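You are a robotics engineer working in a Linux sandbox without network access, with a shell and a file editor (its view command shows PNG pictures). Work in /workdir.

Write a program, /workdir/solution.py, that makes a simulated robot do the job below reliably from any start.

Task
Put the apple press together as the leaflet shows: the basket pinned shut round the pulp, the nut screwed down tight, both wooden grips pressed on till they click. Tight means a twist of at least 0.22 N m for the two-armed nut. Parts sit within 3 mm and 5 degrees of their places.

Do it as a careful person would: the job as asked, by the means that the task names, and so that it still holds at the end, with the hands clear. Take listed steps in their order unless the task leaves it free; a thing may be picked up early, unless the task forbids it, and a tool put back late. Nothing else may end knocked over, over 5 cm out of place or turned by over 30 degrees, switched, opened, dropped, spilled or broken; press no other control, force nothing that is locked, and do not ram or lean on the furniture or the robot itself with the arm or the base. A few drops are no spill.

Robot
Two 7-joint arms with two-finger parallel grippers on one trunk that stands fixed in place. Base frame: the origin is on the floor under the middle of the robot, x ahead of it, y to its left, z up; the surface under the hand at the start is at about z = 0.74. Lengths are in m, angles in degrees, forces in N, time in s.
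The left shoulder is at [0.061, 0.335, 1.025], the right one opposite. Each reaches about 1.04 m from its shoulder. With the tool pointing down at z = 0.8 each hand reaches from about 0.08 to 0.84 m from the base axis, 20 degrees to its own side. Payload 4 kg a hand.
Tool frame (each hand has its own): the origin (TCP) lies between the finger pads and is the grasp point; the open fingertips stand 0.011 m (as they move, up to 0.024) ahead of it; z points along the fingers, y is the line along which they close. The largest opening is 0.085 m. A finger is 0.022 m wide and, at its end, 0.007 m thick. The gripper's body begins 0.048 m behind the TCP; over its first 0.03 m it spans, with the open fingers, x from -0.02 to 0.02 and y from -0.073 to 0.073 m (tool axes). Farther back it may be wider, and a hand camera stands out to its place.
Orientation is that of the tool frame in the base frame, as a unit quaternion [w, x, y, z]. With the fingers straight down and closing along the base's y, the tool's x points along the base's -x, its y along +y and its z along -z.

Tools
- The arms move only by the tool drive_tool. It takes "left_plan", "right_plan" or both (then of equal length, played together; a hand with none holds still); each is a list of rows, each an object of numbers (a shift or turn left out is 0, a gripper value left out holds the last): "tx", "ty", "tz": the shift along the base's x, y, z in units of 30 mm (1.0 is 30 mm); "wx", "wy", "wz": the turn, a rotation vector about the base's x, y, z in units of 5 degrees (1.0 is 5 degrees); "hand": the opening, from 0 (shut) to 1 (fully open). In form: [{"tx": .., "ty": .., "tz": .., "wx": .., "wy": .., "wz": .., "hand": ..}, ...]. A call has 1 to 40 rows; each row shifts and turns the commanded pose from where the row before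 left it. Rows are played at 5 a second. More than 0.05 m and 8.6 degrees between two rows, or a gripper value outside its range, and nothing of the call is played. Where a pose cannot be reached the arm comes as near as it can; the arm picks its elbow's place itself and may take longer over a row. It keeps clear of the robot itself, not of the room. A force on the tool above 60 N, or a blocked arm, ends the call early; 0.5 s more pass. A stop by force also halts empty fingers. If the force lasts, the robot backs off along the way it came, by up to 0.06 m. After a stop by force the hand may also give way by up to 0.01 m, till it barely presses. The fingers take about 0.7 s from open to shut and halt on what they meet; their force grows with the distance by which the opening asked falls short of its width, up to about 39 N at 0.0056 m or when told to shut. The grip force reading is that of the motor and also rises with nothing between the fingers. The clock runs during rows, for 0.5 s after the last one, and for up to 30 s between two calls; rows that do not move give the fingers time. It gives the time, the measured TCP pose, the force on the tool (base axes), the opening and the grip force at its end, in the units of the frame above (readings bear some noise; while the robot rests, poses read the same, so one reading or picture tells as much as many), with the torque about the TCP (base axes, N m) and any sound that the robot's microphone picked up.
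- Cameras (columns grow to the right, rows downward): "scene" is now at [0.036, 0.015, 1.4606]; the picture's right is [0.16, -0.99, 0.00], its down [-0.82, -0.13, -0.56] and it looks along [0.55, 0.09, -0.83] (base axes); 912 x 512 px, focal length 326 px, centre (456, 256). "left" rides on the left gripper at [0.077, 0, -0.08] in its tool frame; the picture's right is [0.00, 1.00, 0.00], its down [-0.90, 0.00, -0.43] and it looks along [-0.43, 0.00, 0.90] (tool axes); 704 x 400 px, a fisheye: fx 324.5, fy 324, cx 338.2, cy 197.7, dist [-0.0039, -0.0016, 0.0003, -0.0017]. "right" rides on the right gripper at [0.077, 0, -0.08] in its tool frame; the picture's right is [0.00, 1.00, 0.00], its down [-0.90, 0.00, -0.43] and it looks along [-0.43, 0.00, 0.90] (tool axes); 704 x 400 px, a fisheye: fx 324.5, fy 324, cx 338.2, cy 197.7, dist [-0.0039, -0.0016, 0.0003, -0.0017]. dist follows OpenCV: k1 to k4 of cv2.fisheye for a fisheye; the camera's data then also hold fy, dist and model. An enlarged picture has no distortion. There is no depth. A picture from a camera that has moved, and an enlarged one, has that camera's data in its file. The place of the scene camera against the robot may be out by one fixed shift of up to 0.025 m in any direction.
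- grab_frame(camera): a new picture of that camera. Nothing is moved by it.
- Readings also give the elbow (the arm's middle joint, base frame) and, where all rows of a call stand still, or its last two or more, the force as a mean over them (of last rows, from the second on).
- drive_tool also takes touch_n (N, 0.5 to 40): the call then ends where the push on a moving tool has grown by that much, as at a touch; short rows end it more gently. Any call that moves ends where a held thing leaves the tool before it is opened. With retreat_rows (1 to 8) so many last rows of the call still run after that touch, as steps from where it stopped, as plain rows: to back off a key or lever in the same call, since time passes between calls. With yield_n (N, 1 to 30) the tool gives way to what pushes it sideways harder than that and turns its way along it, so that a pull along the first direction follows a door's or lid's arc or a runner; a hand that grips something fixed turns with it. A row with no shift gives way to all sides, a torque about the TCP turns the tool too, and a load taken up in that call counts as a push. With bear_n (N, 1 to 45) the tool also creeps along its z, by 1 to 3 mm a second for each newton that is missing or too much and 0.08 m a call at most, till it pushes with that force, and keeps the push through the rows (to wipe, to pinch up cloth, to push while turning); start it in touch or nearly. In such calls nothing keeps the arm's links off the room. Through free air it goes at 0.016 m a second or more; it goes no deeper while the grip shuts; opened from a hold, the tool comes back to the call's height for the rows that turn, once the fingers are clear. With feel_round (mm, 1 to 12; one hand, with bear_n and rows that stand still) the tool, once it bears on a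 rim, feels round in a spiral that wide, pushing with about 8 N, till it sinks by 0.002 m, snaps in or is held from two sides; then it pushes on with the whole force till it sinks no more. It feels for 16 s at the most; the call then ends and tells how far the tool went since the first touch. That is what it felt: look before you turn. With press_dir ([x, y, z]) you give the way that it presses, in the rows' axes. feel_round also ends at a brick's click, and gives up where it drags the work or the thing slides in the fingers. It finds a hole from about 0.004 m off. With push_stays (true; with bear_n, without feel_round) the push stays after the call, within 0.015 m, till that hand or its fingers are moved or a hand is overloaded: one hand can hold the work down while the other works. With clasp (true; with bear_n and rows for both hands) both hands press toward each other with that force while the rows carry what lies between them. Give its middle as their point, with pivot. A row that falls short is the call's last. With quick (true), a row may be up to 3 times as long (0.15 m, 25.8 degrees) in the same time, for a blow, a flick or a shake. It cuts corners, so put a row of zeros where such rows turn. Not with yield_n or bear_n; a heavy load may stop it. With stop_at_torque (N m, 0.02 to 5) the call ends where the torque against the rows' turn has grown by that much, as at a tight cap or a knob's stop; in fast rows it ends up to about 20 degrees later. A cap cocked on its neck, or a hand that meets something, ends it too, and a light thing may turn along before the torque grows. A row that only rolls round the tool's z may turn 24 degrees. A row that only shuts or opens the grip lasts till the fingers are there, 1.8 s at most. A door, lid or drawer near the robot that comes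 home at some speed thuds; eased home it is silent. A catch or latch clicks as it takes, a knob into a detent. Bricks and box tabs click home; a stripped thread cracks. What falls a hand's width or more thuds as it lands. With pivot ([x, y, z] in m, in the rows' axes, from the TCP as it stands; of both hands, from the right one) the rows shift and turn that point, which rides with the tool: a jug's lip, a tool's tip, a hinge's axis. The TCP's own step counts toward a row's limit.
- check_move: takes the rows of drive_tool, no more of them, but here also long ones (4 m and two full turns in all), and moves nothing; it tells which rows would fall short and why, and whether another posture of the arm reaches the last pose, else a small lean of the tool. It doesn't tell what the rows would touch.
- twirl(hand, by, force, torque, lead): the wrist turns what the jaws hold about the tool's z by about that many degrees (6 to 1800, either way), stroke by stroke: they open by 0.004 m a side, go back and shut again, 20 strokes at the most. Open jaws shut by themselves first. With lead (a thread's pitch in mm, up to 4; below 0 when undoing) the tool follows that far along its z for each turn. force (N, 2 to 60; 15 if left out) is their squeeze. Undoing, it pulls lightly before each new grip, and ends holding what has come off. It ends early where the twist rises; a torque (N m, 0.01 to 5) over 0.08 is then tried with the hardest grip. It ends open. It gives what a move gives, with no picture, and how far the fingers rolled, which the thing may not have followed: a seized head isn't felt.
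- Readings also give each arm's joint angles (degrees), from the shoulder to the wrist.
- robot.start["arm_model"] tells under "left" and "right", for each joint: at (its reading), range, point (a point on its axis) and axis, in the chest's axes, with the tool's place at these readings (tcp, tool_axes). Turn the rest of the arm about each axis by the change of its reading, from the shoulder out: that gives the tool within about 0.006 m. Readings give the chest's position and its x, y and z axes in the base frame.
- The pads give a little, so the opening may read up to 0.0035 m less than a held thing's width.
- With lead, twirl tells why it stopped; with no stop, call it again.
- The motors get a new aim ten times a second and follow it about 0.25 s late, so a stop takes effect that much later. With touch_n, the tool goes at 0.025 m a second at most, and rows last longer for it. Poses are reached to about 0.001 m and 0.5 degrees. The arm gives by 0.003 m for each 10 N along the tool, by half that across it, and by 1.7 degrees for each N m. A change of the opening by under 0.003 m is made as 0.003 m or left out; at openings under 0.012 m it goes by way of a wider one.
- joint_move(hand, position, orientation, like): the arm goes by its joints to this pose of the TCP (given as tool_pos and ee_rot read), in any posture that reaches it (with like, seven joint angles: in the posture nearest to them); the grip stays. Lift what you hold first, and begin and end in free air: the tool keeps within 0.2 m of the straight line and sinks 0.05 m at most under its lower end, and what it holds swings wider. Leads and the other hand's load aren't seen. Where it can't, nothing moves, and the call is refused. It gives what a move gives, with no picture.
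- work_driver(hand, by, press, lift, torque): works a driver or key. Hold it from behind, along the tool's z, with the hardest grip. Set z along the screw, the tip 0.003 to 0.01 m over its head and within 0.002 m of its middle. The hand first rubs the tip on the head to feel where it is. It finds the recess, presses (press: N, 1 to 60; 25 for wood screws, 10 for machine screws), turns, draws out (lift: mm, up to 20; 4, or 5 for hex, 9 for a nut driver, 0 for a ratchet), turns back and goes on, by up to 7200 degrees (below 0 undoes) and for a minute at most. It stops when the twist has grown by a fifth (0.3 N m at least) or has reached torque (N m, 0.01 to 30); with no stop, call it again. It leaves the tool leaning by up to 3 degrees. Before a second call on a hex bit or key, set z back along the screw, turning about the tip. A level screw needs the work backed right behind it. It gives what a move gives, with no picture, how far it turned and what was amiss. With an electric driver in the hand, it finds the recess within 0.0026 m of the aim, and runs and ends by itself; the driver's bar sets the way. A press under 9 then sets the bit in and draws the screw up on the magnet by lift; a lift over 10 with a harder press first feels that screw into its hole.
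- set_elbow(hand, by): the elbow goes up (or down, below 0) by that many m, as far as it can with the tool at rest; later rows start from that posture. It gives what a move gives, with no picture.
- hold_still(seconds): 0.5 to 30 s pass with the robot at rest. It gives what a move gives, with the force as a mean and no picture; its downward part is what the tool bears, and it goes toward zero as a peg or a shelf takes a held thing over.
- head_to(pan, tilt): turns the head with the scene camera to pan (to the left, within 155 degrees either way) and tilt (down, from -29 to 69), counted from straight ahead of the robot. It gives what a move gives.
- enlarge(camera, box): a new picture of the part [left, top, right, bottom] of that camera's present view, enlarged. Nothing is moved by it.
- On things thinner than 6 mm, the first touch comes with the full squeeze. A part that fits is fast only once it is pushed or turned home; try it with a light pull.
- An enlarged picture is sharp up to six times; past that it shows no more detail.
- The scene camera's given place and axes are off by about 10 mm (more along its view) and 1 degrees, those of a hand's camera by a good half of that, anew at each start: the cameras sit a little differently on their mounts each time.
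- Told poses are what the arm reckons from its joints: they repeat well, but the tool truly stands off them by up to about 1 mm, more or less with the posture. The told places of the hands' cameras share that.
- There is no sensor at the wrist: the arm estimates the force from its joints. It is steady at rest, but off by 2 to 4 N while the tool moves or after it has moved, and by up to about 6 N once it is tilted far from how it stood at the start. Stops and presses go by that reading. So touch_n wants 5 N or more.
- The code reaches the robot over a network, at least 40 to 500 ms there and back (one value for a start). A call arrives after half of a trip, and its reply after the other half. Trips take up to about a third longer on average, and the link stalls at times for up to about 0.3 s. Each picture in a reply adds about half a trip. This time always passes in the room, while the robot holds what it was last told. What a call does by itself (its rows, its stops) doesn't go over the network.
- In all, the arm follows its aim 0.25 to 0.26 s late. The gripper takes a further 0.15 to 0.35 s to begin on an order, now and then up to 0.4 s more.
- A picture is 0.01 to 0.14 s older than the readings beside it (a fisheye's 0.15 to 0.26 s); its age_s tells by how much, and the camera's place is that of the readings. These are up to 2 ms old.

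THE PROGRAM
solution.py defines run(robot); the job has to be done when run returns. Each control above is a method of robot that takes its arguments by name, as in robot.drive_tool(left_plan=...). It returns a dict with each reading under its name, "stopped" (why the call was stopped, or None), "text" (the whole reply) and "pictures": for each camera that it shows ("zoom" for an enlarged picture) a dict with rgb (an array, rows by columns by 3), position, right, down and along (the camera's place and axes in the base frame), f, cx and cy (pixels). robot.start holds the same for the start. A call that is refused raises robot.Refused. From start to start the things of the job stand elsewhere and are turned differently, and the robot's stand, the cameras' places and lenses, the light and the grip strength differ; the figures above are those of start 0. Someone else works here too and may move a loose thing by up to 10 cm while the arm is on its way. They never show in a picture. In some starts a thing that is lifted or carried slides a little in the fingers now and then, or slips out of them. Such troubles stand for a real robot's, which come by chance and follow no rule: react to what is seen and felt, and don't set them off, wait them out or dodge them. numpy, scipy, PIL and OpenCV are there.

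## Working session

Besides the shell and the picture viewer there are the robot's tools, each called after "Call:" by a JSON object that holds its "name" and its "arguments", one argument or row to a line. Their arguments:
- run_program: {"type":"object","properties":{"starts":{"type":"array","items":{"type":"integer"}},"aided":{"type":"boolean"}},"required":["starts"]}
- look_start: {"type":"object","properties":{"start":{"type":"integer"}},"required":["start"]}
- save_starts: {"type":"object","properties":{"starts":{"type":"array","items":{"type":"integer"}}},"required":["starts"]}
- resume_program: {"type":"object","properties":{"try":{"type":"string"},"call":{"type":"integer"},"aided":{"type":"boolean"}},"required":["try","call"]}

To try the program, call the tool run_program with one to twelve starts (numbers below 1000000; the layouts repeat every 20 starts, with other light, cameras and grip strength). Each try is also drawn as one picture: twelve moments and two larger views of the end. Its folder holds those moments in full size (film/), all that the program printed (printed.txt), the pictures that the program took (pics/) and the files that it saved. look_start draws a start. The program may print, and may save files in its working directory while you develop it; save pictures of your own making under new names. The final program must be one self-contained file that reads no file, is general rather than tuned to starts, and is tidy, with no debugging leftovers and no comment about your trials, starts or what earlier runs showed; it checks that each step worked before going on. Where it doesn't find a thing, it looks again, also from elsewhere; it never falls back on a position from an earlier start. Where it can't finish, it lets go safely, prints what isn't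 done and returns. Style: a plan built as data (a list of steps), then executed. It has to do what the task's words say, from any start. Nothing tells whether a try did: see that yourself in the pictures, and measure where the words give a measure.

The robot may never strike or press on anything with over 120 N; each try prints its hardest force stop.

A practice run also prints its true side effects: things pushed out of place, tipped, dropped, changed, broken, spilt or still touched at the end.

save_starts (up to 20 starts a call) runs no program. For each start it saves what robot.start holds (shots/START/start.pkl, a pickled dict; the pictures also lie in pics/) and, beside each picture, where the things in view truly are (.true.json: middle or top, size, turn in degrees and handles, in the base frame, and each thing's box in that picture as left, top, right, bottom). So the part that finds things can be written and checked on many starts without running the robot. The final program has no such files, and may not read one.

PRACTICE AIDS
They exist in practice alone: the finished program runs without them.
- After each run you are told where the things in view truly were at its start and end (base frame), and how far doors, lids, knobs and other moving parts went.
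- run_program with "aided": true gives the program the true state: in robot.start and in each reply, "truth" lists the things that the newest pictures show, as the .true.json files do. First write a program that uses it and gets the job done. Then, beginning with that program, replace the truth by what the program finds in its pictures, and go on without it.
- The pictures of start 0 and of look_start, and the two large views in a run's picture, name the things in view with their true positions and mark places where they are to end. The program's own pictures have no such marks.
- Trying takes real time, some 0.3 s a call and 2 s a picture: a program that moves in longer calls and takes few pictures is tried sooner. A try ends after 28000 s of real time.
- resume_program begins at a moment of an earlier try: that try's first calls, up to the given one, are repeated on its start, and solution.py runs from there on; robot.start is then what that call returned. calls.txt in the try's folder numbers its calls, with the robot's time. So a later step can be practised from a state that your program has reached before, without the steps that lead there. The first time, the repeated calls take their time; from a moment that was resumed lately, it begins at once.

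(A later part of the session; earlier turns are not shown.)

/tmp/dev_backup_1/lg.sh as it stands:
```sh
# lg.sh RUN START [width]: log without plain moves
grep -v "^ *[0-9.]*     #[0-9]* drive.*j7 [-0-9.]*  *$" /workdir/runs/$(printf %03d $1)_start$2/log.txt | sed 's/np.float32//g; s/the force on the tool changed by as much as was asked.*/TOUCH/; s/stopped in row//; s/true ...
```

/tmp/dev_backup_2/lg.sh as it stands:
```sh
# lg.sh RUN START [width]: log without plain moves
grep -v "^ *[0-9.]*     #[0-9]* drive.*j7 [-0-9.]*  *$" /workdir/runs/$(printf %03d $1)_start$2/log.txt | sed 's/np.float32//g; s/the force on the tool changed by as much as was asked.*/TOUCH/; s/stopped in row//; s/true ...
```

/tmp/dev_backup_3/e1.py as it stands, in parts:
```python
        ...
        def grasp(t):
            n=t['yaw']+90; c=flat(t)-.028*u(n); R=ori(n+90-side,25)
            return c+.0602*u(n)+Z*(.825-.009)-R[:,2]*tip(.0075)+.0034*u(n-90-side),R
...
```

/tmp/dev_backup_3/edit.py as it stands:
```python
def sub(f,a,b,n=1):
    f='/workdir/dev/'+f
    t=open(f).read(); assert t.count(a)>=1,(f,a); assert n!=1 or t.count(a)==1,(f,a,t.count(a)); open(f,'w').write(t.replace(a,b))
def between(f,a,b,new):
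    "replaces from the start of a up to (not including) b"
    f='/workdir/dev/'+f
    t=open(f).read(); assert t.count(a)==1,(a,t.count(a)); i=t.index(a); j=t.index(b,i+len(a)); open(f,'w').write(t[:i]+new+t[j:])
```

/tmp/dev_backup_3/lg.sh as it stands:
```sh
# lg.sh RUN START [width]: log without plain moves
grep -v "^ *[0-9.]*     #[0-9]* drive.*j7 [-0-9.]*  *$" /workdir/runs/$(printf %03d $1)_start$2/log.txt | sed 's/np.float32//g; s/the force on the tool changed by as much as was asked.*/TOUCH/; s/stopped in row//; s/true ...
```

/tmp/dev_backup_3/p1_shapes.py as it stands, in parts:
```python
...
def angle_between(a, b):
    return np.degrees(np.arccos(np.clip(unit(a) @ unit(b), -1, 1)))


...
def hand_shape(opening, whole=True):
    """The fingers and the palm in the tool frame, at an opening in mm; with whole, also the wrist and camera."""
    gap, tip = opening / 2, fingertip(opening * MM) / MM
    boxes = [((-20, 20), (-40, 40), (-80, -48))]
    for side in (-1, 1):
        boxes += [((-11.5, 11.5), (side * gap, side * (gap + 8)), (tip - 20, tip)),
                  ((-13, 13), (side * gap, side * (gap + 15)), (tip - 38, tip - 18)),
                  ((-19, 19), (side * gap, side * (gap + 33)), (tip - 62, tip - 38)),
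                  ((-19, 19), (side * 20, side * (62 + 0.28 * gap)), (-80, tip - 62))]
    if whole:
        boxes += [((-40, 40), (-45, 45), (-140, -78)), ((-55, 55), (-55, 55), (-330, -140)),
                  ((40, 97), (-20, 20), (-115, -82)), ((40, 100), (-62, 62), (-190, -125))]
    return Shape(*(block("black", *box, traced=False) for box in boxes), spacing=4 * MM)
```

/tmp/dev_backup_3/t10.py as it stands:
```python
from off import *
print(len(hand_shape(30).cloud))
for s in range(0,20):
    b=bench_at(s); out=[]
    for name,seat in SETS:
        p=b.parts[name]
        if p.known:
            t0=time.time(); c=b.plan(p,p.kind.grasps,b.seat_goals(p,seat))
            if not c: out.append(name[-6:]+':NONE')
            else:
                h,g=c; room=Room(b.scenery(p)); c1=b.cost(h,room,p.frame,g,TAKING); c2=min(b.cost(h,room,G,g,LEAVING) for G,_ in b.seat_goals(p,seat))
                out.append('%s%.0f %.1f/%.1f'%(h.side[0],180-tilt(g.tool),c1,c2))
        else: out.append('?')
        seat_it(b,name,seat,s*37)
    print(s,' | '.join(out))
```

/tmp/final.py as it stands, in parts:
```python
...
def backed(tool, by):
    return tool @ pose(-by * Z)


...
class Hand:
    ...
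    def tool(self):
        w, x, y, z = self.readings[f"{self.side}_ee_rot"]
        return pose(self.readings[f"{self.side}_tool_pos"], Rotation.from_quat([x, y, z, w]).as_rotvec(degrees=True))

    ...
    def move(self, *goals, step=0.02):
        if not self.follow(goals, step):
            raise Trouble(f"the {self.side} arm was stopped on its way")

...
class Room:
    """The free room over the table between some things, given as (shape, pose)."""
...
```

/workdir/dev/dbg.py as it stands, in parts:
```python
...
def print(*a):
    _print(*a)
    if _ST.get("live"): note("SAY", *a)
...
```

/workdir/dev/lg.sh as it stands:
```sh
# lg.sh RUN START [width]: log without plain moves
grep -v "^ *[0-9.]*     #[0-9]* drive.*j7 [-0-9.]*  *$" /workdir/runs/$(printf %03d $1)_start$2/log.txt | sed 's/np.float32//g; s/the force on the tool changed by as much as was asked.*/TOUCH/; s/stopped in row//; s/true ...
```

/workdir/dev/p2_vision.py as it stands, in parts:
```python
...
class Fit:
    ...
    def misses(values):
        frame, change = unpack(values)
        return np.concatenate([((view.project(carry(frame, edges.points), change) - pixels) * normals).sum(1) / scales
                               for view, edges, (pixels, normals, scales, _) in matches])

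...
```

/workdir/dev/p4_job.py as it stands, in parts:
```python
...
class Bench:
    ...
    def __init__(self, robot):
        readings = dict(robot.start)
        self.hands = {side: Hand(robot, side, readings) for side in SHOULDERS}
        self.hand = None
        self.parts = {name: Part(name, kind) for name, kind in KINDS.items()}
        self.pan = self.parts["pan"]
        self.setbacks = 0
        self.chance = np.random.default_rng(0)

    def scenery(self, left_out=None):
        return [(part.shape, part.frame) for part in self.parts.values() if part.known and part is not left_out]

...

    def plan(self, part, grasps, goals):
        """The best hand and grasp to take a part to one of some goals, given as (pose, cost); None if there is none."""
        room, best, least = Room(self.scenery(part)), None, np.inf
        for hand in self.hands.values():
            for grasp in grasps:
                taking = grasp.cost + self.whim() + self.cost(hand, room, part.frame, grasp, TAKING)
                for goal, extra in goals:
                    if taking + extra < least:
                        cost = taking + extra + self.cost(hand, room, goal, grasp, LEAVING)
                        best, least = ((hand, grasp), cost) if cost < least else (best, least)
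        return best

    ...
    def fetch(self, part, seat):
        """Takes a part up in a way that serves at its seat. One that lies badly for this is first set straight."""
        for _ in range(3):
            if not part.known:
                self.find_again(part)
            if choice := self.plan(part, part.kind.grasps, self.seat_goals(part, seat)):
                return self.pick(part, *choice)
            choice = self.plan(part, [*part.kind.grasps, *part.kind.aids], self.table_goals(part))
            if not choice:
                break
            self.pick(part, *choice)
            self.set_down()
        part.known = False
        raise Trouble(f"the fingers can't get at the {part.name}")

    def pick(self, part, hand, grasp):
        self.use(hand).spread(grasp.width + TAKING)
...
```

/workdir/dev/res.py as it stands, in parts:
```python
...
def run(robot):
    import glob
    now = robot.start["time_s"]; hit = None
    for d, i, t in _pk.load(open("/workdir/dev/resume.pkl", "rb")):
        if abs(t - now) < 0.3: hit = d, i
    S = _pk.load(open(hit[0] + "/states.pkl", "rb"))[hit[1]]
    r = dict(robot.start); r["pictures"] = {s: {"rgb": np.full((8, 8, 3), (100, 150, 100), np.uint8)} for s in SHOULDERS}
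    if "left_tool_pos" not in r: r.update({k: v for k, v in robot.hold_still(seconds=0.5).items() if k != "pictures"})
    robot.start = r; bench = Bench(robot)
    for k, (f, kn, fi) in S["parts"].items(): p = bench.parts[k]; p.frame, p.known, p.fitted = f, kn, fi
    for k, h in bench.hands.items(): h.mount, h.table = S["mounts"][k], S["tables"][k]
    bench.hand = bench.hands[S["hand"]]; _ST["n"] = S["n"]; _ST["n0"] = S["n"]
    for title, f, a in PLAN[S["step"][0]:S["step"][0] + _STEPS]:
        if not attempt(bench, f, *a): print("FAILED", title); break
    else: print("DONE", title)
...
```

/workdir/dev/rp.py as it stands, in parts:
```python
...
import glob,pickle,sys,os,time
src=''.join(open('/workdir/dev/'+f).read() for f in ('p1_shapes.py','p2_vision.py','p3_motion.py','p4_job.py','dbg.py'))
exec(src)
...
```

```bash
cd /workdir/dev; python t10.py > /tmp/t10_old.txt 2>&1; python - <<'E'
from edit import *
sub('p1_shapes.py','''    """The fingers and the palm in the tool frame, at an opening in mm; with whole, also the wrist and camera."""''',
'''    """The fingers and the palm in the tool frame, at an opening in mm; with whole, also the wrist and its fittings."""''')
sub('p1_shapes.py','''                  ((40, 97), (-20, 20), (-115, -82)), ((40, 100), (-62, 62), (-190, -125))]''',
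'''                  ((40, 97), (-20, 20), (-115, -82)), ((40, 100), (-62, 62), (-190, -125)),
                  ((-55, -40), (-22, 22), (-140, -83))]''')
sub('p4_job.py','''        self.setbacks = 0
''','''        self.setbacks = 0
        self.misses = []
''')
sub('p4_job.py','''    def plan(self, part, grasps, goals):''','''    def is_hopeless(self, tool):
        """Whether the fingers have twice missed a part at this place, coming from this side."""
        return sum(np.linalg.norm((tool - miss)[:3, 3]) < 0.01 and angle_between(tool[:3, 2], miss[:3, 2]) < 10
                   for miss in self.misses) > 1

    def plan(self, part, grasps, goals):''')
sub('p4_job.py','''        room, best, least = Room(self.scenery(part)), None, np.inf
        for hand in self.hands.values():
''','''        room, best, least = Room(self.scenery(part)), None, np.inf
        grasps = [grasp for grasp in grasps if not self.is_hopeless(part.frame @ grasp.tool)]
        for hand in self.hands.values():
''')
sub('p4_job.py','''        part.known = False
        hand.move(backed(hand.tool, 0.07))
''','''        part.known = False
        self.misses.append(goal)
        hand.move(backed(hand.tool, 0.07))
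''')
E
python t10.py > /tmp/t10_new.txt 2>&1; cat /tmp/t10_old.txt; cat /tmp/t10_new.txt
```

```text
3001
0 l25 0.0/0.4 | r25 0.4/0.3 | l0 0.0/0.2 | l0 0.0/0.2 | r25 0.0/0.1 | r0 0.0/0.4 | r0 0.0/0.5 | r0 0.1/0.7 | l0 1.0/0.0 | r25 0.1/0.0 | r25 0.0/0.0
1 l25 0.3/0.3 | l25 0.5/0.4 | l0 0.0/0.2 | l0 0.0/0.1 | r25 0.0/0.1 | r0 0.2/0.0 | r0 0.0/0.0 | r0 0.1/0.0 | r0 0.2/0.0 | r0 0.0/0.0 | r25 0.1/0.0
2 l25 0.1/0.3 | r25 0.4/0.3 | l0 0.0/0.2 | l0 0.0/0.1 | r25 0.0/0.1 | r0 0.0/0.0 | r0 0.0/0.0 | r0 0.1/0.1 | r0 0.1/0.1 | r0 0.0/0.0 | r25 0.0/0.0
3 l25 0.2/0.4 | r25 0.1/0.3 | l0 0.0/0.2 | l0 0.0/0.2 | r25 0.0/0.1 | l0 0.4/0.0 | r0 0.0/0.6 | r0 0.0/0.8 | l0 1.0/0.0 | r25 0.1/0.0 | r25 0.1/0.0
4 l25 0.1/0.4 | l25 0.1/0.4 | l0 0.1/0.2 | l0 0.0/0.2 | r25 0.0/0.1 | l0 0.3/0.0 | r0 0.0/0.3 | r0 0.0/0.4 | r0 0.1/0.6 | r25 0.1/0.0 | r25 0.1/0.0
5 l25 0.2/0.3 | r25 0.5/0.3 | l0 0.0/0.2 | l0 0.0/0.1 | r25 0.0/0.1 | r0 0.0/0.2 | r0 0.0/0.2 | r0 0.1/0.3 | l0 0.5/0.0 | r25 0.0/0.0 | r0 0.0/0.1
6 l25 0.1/0.3 | r25 0.1/0.3 | l0 0.0/0.3 | l0 0.0/0.1 | r25 0.0/0.1 | l0 0.5/0.0 | r0 0.0/0.0 | r0 0.0/0.0 | r0 0.2/0.0 | r25 0.0/0.0 | r0 0.0/0.0
7 l25 0.2/0.4 | r25 0.3/0.3 | l0 0.0/0.2 | l0 0.0/0.2 | r25 0.0/0.1 | r0 0.0/0.2 | r0 0.0/0.3 | r0 0.1/0.4 | r0 0.1/0.5 | r25 0.1/0.0 | r0 0.0/0.1
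8 l25 0.1/0.4 | r25 0.2/0.3 | l0 0.0/0.2 | l0 0.0/0.1 | r25 0.0/0.1 | r0 0.0/0.2 | r0 0.0/0.2 | r0 0.0/0.3 | r0 0.4/0.4 | r25 0.1/0.0 | r0 0.0/0.2
9 l25 0.1/0.3 | r25 0.7/0.3 | l0 0.0/0.2 | l0 0.0/0.1 | r25 0.0/0.1 | r0 0.0/0.1 | r0 0.0/0.1 | r0 0.4/0.2 | r0 0.1/0.2 | r0 0.0/0.1 | r25 0.1/0.0
10 l25 0.1/0.3 | r25 0.4/0.3 | l0 0.0/0.2 | l0 0.0/0.1 | r25 0.0/0.1 | r0 0.0/0.0 | r0 0.0/0.0 | r0 0.0/0.0 | r0 0.1/0.0 | r0 0.0/0.0 | r0 0.0/0.3
11 l25 0.3/0.3 | l25 0.2/0.4 | l0 0.1/0.1 | l0 0.0/0.1 | r25 0.0/0.1 | r0 0.0/0.1 | r0 0.0/0.1 | r0 0.0/0.1 | r0 0.1/0.2 | r0 0.1/0.0 | r25 0.0/0.0
12 l25 0.1/0.4 | r25 0.3/0.3 | l0 0.0/0.2 | l0 0.1/0.1 | r25 0.0/0.1 | r0 0.0/0.0 | r0 0.0/0.0 | r0 0.1/0.1 | r0 0.2/0.1 | r0 0.0/0.0 | r25 0.1/0.0
13 l25 0.5/0.4 | l25 0.3/0.4 | l0 0.0/0.2 | l0 0.0/0.1 | r25 0.0/0.1 | l0 0.2/0.0 | r0 0.0/0.4 | r0 0.1/0.6 | r0 0.2/0.8 | r25 0.0/0.0 | r25 0.0/0.0
14 l25 0.1/0.4 | l25 0.3/0.4 | l0 0.0/0.3 | l0 0.0/0.1 | r25 0.0/0.1 | r0 0.0/0.1 | r0 0.0/0.1 | r0 0.0/0.1 | r0 0.1/0.2 | r25 0.1/0.0 | r0 0.0/0.1
15 l25 0.1/0.4 | l25 0.4/0.4 | l0 0.0/0.2 | l0 0.0/0.2 | r25 0.0/0.1 | r0 0.0/0.1 | r0 0.0/0.1 | r0 0.1/0.1 | r0 0.1/0.2 | r25 0.1/0.0 | r0 0.0/0.1
16 l25 0.2/0.4 | r25 0.4/0.3 | l0 0.0/0.2 | l0 0.0/0.2 | r25 0.0/0.1 | l0 0.2/0.0 | r0 0.0/0.5 | r0 0.1/0.7 | l0 0.3/0.0 | r25 0.0/0.0 | r0 0.0/0.2
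17 l25 0.1/0.4 | l25 0.2/0.4 | l0 0.0/0.2 | l0 0.0/0.2 | r25 0.0/0.1 | l0 0.3/0.0 | r0 0.0/0.5 | r0 0.7/0.6 | l0 0.2/0.0 | r25 0.1/0.0 | r0 0.0/0.2
18 l25 0.2/0.3 | l25 0.2/0.4 | l0 0.1/0.2 | l0 0.0/0.1 | r25 0.0/0.1 | r0 0.0/0.2 | r0 0.1/0.2 | r0 0.0/0.3 | r0 0.2/0.4 | r25 0.0/0.0 | r25 0.1/0.0
19 l25 0.2/0.3 | l25 0.3/0.4 | l0 0.0/0.2 | l0 0.0/0.1 | r25 0.0/0.1 | r0 0.0/0.1 | r0 0.0/0.1 | r0 0.1/0.1 | r0 0.2/0.1 | r0 0.0/0.1 | r25 0.1/0.0
3076
0 l25 0.0/0.4 | r25 0.4/0.3 | l0 0.0/0.2 | l0 0.0/0.2 | r25 0.0/0.1 | r0 0.0/0.4 | r0 0.0/0.5 | r0 0.1/0.7 | l0 1.0/0.0 | r25 0.1/0.0 | r25 0.0/0.0
1 l25 0.3/0.3 | l25 0.5/0.4 | l0 0.0/0.2 | l0 0.0/0.1 | r25 0.0/0.1 | r0 0.7/0.0 | r0 0.0/0.0 | r0 0.1/0.0 | r0 0.2/0.0 | r0 0.0/0.0 | r25 0.1/0.0
2 l25 0.1/0.3 | r25 0.4/0.3 | l0 0.0/0.2 | l0 0.0/0.1 | r25 0.0/0.1 | r0 0.0/0.0 | r0 0.0/0.0 | r0 0.1/0.1 | r0 0.1/0.1 | r0 0.0/0.0 | r25 0.0/0.0
3 l25 0.2/0.4 | r25 0.1/0.3 | l0 0.0/0.2 | l0 0.0/0.2 | r25 0.0/0.1 | l0 0.4/0.0 | r0 0.0/0.6 | r0 0.0/0.8 | l0 1.0/0.0 | r25 0.1/0.0 | r25 0.1/0.0
4 l25 0.1/0.4 | l25 0.1/0.4 | l0 0.1/0.2 | l0 0.0/0.2 | r25 0.0/0.1 | l0 0.3/0.0 | r0 0.0/0.3 | r0 0.0/0.4 | r0 0.1/0.6 | r25 0.1/0.0 | r25 0.1/0.0
5 l25 0.2/0.3 | r25 0.5/0.3 | l0 0.0/0.2 | l0 0.0/0.1 | r25 0.0/0.1 | r0 0.0/0.2 | r0 0.0/0.2 | r0 0.1/0.3 | l0 0.5/0.0 | r25 0.0/0.0 | r0 0.0/0.1
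6 l25 0.1/0.3 | r25 0.1/0.3 | l0 0.0/0.3 | l0 0.0/0.1 | r25 0.0/0.1 | l0 1.7/0.0 | r0 0.0/0.0 | r0 0.0/0.0 | r0 0.2/0.0 | r25 0.0/0.0 | r0 0.0/0.0
7 l25 0.2/0.4 | r25 0.3/0.3 | l0 0.0/0.2 | l0 0.0/0.2 | r25 0.0/0.1 | r0 0.0/0.2 | r0 0.0/0.3 | r0 0.1/0.4 | r0 0.1/0.5 | r25 0.1/0.0 | r0 0.0/0.1
8 l25 0.1/0.4 | r25 0.2/0.3 | l0 0.0/0.2 | l0 0.0/0.1 | r25 0.0/0.1 | r0 0.0/0.2 | r0 0.0/0.2 | r0 0.0/0.3 | r0 0.4/0.4 | r25 0.1/0.0 | r0 0.0/0.2
9 l25 0.1/0.3 | r25 0.7/0.3 | l0 0.0/0.2 | l0 0.0/0.1 | r25 0.0/0.1 | r0 0.0/0.1 | r0 0.0/0.1 | r0 0.4/0.2 | r0 0.1/0.2 | r0 0.0/0.1 | r25 0.1/0.0
10 l25 0.1/0.3 | r25 0.4/0.3 | l0 0.0/0.2 | l0 0.0/0.1 | r25 0.0/0.1 | r0 0.0/0.0 | r0 0.0/0.0 | r0 0.0/0.0 | r0 0.1/0.0 | r0 0.0/0.0 | r0 0.0/0.3
11 l25 0.3/0.3 | l25 0.2/0.4 | l0 0.1/0.1 | l0 0.0/0.1 | r25 0.0/0.1 | r0 0.0/0.1 | r0 0.0/0.1 | r0 0.0/0.1 | r0 0.1/0.2 | r0 0.1/0.0 | r25 0.0/0.0
12 l25 0.1/0.4 | r25 0.3/0.3 | l0 0.0/0.2 | l0 0.1/0.1 | r25 0.0/0.1 | r0 0.0/0.0 | r0 0.0/0.0 | r0 0.1/0.1 | r0 0.2/0.1 | r0 0.0/0.0 | r25 0.1/0.0
13 l25 0.5/0.4 | l25 0.3/0.4 | l0 0.0/0.2 | l0 0.0/0.1 | r25 0.0/0.1 | l0 0.2/0.0 | r0 0.0/0.4 | r0 0.1/0.6 | r0 0.2/0.8 | r25 0.0/0.0 | r25 0.0/0.0
14 l25 0.1/0.4 | l25 0.3/0.4 | l0 0.0/0.3 | l0 0.0/0.1 | r25 0.0/0.1 | r0 0.0/0.1 | r0 0.0/0.1 | r0 0.0/0.1 | r0 0.1/0.2 | r25 0.1/0.0 | r0 0.0/0.1
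15 l25 0.1/0.4 | l25 0.4/0.4 | l0 0.0/0.2 | l0 0.0/0.2 | r25 0.0/0.1 | r0 0.0/0.1 | r0 0.0/0.1 | r0 0.1/0.1 | r0 0.1/0.2 | r25 0.1/0.0 | r0 0.0/0.1
16 l25 0.2/0.4 | r25 0.4/0.3 | l0 0.0/0.2 | l0 0.0/0.2 | r25 0.0/0.1 | l0 0.2/0.0 | r0 0.0/0.5 | r0 0.1/0.7 | l0 0.3/0.0 | r25 0.0/0.0 | r0 0.0/0.2
17 l25 0.1/0.4 | l25 0.2/0.4 | l0 0.0/0.2 | l0 0.0/0.2 | r25 0.0/0.1 | l0 0.3/0.0 | r0 0.0/0.5 | r0 0.7/0.6 | l0 0.2/0.0 | r25 0.1/0.0 | r0 0.0/0.2
18 l25 0.2/0.3 | l25 0.2/0.4 | l0 0.1/0.2 | l0 0.0/0.1 | r25 0.0/0.1 | r0 0.0/0.2 | r0 0.1/0.2 | r0 0.0/0.3 | r0 0.2/0.4 | r25 0.0/0.0 | r25 0.1/0.0
19 l25 0.2/0.3 | l25 0.3/0.4 | l0 0.0/0.2 | l0 0.0/0.1 | r25 0.0/0.1 | r0 0.0/0.1 | r0 0.0/0.1 | r0 0.1/0.1 | r0 0.2/0.1 | r0 0.0/0.1 | r25 0.1/0.0
```

```bash
cd /workdir/dev; python mkres.py 27.66:209; cat p1_shapes.py p2_vision.py p3_motion.py p4_job.py res.py dbg.py > ../solution.py; awk 'length>120 {print FILENAME": "FNR": "length}' p[1-4]*.py; python -c "exec(open('../solution.py').read())"
```

```text
Traceback (most recent call last):
  File "/workdir/dev/mkres.py", line 7, in <module>
    R=pickle.load(open(d+'/rec.pkl','rb'))[1]; t=R[S[i]['n']-1][2]['time_s']; L.append((d,i,t)); print(os.path.basename(d),'call',S[i]['n'],t)
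                                                 ~~~~~~~~~~~~~~~~~^^^^^^^^^^
KeyError: 'time_s'
```

Call:
{"name": "resume_program", "arguments": {
  "try": "027_start66",
  "call": 209,
  "aided": true
}}

```text
start 66: the program ran to its end; ended at 447 s after 0 calls; force stops 0; side effects: none; picture: runs/029_start66/film.png
truly, at the start (base frame, m): iron press pan middle [0.444, 0.064, 0.83], turned -88.0 degrees; basket half with black eyes middle [0.567, 0.305, 0.783], turned -93.0 degrees; basket half with red eyes middle [0.34, 0.278, 0.783], turned 85.0 degrees; pressing disc middle [0.569, -0.127, 0.756], turned -109.0 degrees; thick steel washer middle [0.436, -0.218, 0.744], turned -108.0 degrees; brass-headed pin middle [0.484, 0.428, 0.771], turned -89.0 degrees; dark spacer block middle [0.441, -0.073, 0.747], turned -97.0 degrees; brass-headed pin middle [0.417, 0.501, 0.771], turned -104.0 degrees; dark spacer block middle [0.433, -0.149, 0.747], turned -101.0 degrees; two-armed nut middle [0.359, -0.168, 0.76], turned -85.0 degrees; wooden grip middle [0.589, -0.259, 0.761], turned -118.0 degrees; wooden grip middle [0.497, -0.302, 0.761], turned -111.0 degrees; leaflet middle [0.798, 0.163, 0.873], turned -92.0 degrees; pin holder middle [0.484, 0.428, 0.758], turned -89.0 degrees; pin holder middle [0.417, 0.501, 0.758], turned -104.0 degrees
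truly, at the end (base frame, m): iron press pan middle [0.444, 0.064, 0.83], turned -88.0 degrees; basket half with black eyes middle [0.485, 0.064, 0.813], turned -88.0 degrees; basket half with red eyes middle [0.429, 0.062, 0.813], turned 92.0 degrees; pressing disc middle [0.457, 0.064, 0.846], turned -89.0 degrees; thick steel washer middle [0.436, -0.218, 0.744], turned -108.0 degrees; brass-headed pin middle [0.46, -0.017, 0.838], turned 142.0 degrees; dark spacer block middle [0.441, -0.073, 0.747], turned -97.0 degrees; brass-headed pin middle [0.454, 0.143, 0.838], turned 138.0 degrees; dark spacer block middle [0.457, 0.064, 0.87], turned -89.0 degrees; two-armed nut middle [0.359, -0.168, 0.76], turned -85.0 degrees; wooden grip middle [0.589, -0.259, 0.761], turned -118.0 degrees; wooden grip middle [0.497, -0.302, 0.761], turned -111.0 degrees; pin holder middle [0.417, 0.501, 0.758], turned -104.0 degrees; pin holder middle [0.484, 0.428, 0.758], turned -89.0 degrees; leaflet middle [0.798, 0.163, 0.873], turned -92.0 degrees
Traceback (most recent call last):
  File "solution.py", line 1516, in run
    try: _run(_Spy(robot))
         ~~~~^^^^^^^^^^^^^
  File "solution.py", line 1424, in run
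    S = _pk.load(open(hit[0] + "/states.pkl", "rb"))[hit[1]]
                      ~~~^^^
TypeError: 'NoneType' object is not subscriptable
```

```bash
cd /workdir/dev; sed -i "s/t=R\[S\[i\]\['n'\]-1\]\[2\]\['time_s'\]/t=[x[2]['time_s'] for x in R[:S[i]['n']] if 'time_s' in x[2]][-1]/" mkres.py; sed -i 's/abs(t - now) < 0.3/abs(t - now) < 0.9/' res.py; rm -f resume.pkl; python mkres.py 27.66:209; cat p1_shapes.py p2_vision.py p3_motion.py p4_job.py res.py dbg.py > ../solution.py; sed -n 207,210p ../runs/027_start66/calls.txt
```

```text
027_start66 call 209 446.4
207 445.2 s drive_tool
208 446.4 s drive_tool
209 446.5 s enlarge
210 452.8 s drive_tool
```

Call:
{"name": "resume_program", "arguments": {
  "try": "027_start66",
  "call": 209,
  "aided": true
}}

```text
start 66: the program ran to its end; ended at 523 s after 44 calls; force stops 0; side effects: none; picture: runs/030_start66/film.png
truly, at the start (base frame, m): iron press pan middle [0.444, 0.064, 0.83], turned -88.0 degrees; basket half with black eyes middle [0.567, 0.305, 0.783], turned -93.0 degrees; basket half with red eyes middle [0.34, 0.278, 0.783], turned 85.0 degrees; pressing disc middle [0.569, -0.127, 0.756], turned -109.0 degrees; thick steel washer middle [0.436, -0.218, 0.744], turned -108.0 degrees; brass-headed pin middle [0.484, 0.428, 0.771], turned -89.0 degrees; dark spacer block middle [0.441, -0.073, 0.747], turned -97.0 degrees; brass-headed pin middle [0.417, 0.501, 0.771], turned -104.0 degrees; dark spacer block middle [0.433, -0.149, 0.747], turned -101.0 degrees; two-armed nut middle [0.359, -0.168, 0.76], turned -85.0 degrees; wooden grip middle [0.589, -0.259, 0.761], turned -118.0 degrees; wooden grip middle [0.497, -0.302, 0.761], turned -111.0 degrees; leaflet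 middle [0.798, 0.163, 0.873], turned -92.0 degrees; pin holder middle [0.484, 0.428, 0.758], turned -89.0 degrees; pin holder middle [0.417, 0.501, 0.758], turned -104.0 degrees
truly, at the end (base frame, m): iron press pan middle [0.444, 0.064, 0.83], turned -88.0 degrees; basket half with black eyes middle [0.485, 0.064, 0.813], turned -88.0 degrees; basket half with red eyes middle [0.429, 0.062, 0.813], turned 92.0 degrees; pressing disc middle [0.457, 0.064, 0.846], turned -89.0 degrees; thick steel washer middle [0.436, -0.218, 0.744], turned -108.0 degrees; brass-headed pin middle [0.46, -0.017, 0.838], turned 142.0 degrees; dark spacer block middle [0.457, 0.064, 0.885], turned -87.0 degrees; brass-headed pin middle [0.454, 0.143, 0.838], turned 138.0 degrees; dark spacer block middle [0.457, 0.064, 0.87], turned -89.0 degrees; two-armed nut middle [0.359, -0.168, 0.76], turned -85.0 degrees; wooden grip middle [0.589, -0.259, 0.761], turned -118.0 degrees; wooden grip middle [0.497, -0.302, 0.761], turned -111.0 degrees; pin holder middle [0.417, 0.501, 0.758], turned -104.0 degrees; pin holder middle [0.484, 0.428, 0.758], turned -89.0 degrees; leaflet middle [0.798, 0.163, 0.873], turned -92.0 degrees
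DONE put on the second spacer
```

```bash
cd /workdir; sh dev/lg.sh 30 66 190 | grep -v ' fit #' | head -40; echo; grep -h 'sits\|TRUTH pressing\|TRUTH dark' runs/027_start66/log.txt | cut -c1-150
```

```text
   0.0 STEP set_on ('second spacer',) 0 call 209
   0.0   > plan second spacer None cpu 0.1
   0.0   > plan second spacer ('right', 'pitch 25', 'wrist 68', 'strain 0.09') cpu 0.9
 449.1       TRUTH iron press pan [444.  64. 830.] tilt 0 yaw -88.0 foot 0.74
 449.1       TRUTH basket half with black eyes [485.  64. 813.] tilt 0 yaw -88.0 foot 0.77
 449.1       TRUTH basket half with red eyes [429.  62. 813.] tilt 0 yaw 92.0 foot 0.77
 449.1       TRUTH pressing disc [457.  64. 846.] tilt 0 yaw -89.0 foot 0.83
 449.1       TRUTH thick steel washer [ 436. -218.  744.] tilt 0 yaw -108.0 foot 0.74
 449.1       TRUTH brass-headed pin [460. -17. 838.] tilt 0 yaw 142.0 foot 0.811
 449.1       TRUTH dark spacer block [441. -73. 747.] tilt 0 yaw -97.0 foot 0.74
 449.1       TRUTH brass-headed pin [454. 143. 838.] tilt 0 yaw 138.0 foot 0.811
 449.1       TRUTH dark spacer block [457.  64. 870.] tilt 0 yaw -89.0 foot 0.862
 449.1       TRUTH two-armed nut [ 359. -168.  760.] tilt 0 yaw -85.0 foot 0.74
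 449.1       TRUTH wooden grip [ 589. -259.  761.] tilt 0 yaw -118.0 foot 0.74
 449.1       TRUTH wooden grip [ 497. -302.  761.] tilt 0 yaw -111.0 foot 0.74
 449.1       TRUTH pin holder [417. 501. 758.] tilt 0 yaw -104.0 foot 0.74
 449.1       TRUTH pin holder [484. 428. 758.] tilt 0 yaw -89.0 foot 0.74
 449.1       TRUTH leaflet [798. 163. 873.] tilt 0 yaw -92.0 foot 0.74
 453.0   > evidence second spacer 0.76 q 0.97 score 0.78 share 1.00 tilt 0 [440. -73. 748.]  cpu 0.0
 458.0     #214 drive r [440.8 -77.5 766. ] yaw -77.9 lean 25.1 F [0.8, -0.3, 0.4] w 0.0704 j7 64.7 {'touch_n': 6} 
 459.9   > see_load True [ 0.86 -5.09 25.26] cpu 0.3
 467.5     #219 drive r [ 518.6 -124.8  765.8] yaw -89.8 lean 25.5 F [1.0, 0.1, 0.3] w 0.0484 j7 64.3 {'touch_n': 6} [" 10 (right hand): TOUCH
 468.7       TRUTH dark spacer block [ 520. -119.  747.] tilt 0 yaw -107.0 foot 0.74
 476.1   > evidence second spacer 0.83 q 0.94 score 0.88 share 1.00 tilt 0 [ 519. -119.  748.] {'doubt': 0.15} cpu 0.0
 476.1   > evidence second spacer 0.82 q 0.94 score 0.88 share 1.00 tilt 0 [ 519. -119.  748.] {'doubt': 0.15} cpu 0.0
 476.1   > evidence second spacer 0.82 q 0.94 score 0.88 share 1.00 tilt 0 [ 519. -119.  748.] {'doubt': 0.15} cpu 0.0
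 476.1   > evidence second spacer 0.82 q 0.93 score 0.88 share 1.00 tilt 0 [ 519. -119.  748.] {'doubt': 0.15} cpu 0.0
 476.1   > evidence second spacer 0.83 q 0.94 score 0.88 share 1.00 tilt 0 [ 519. -120.  748.] {'doubt': 0.15} cpu 0.0
 489.1   > evidence second spacer 0.28 q 0.96 score 0.29 share 1.00 tilt 0 [ 520. -119.  748.]  cpu 0.0
 489.1   > inspect second spacer True [ 519.53 -119.31  747.76] tilt 0 cpu 1.5
 489.1   > plan second spacer ('right', 'pitch 0', 'wrist 4', 'strain 0.00') cpu 0.2
 493.8   > evidence second spacer 0.36 q 0.94 score 0.38 share 1.00 tilt 0 [ 519. -119.  748.]  cpu 0.0
 498.4     #239 drive r [ 518.6 -119.3  762.7] yaw -153.9 lean 0.5 F [0.5, 0.3, 1.4] w 0.0704 j7 -12.7 {'touch_n': 6} 
 500.4   > see_load True [-1.2  -0.08 21.99] cpu 0.3
 508.6   > see_load True [-1.06  0.48 21.78] cpu 0.3
 516.2     #247 drive r [455.8  64.  899.7] yaw -133.1 lean 0.3 F [0.7, 1.2, 1.5] w 0.0488 j7 -10.9 {'touch_n': 6} [" 24 (right hand): TOUCH
 516.2   > see_load True [-1.39  0.25 21.24] cpu 0.3
 517.8       TRUTH dark spacer block [457.  64. 885.] tilt 0 yaw -87.0 foot 0.877
 522.7   > sits second spacer True [-0.72  0.21  0.79] tilt 1.6 cpu 1.5
 522.7 SAY DONE put on the second spacer

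 150.8   > sits black-eyed half True [ 0.02  0.24 -0.29] tilt 0.4 cpu 1.4
 197.3   > sits red-eyed half True [-1.79  0.28  0.57] tilt 1.3 cpu 1.4
 288.7   > sits first pin True [0.78 1.58 0.76] tilt 1.5 cpu 1.3
 330.0   > sits second pin True [ 0.2   0.58 -0.43] tilt 0.5 cpu 1.3
 344.8       TRUTH pressing disc [ 619. -156.  756.] tilt 0 yaw -109.0 foot 0.74
 401.7       TRUTH pressing disc [457.  64. 846.] tilt 0 yaw -89.0 foot 0.83
 407.0   > sits disc True [-0.46  0.53 -2.  ] tilt 0.4 cpu 2.1
 441.3       TRUTH dark spacer block [457.  64. 870.] tilt 0 yaw -89.0 foot 0.862
 446.4   > sits first spacer True [0.03 0.02 0.07] tilt 1.4 cpu 1.6
```

```bash
cd /workdir; cat dev/p1_shapes.py dev/p2_vision.py dev/p3_motion.py dev/p4_job.py > solution.py; python -c "import solution; print(len(solution.PLAN))"; wc -l solution.py; grep -n -i 'open(\|pickle\|truth\|start [0-9]\|trial\|debug\|imwrite\|print(' solution.py; md5sum solution.py
```

```text
18
1416 solution.py
1407:            print(f"Setback: {trouble}.")
1416:    print("Not done: " + "; ".join(title for title, _, _ in steps) + "." if steps else "The press is put together.")
bb4b8724be6d3b4562bd3adf4031129a  solution.py
```

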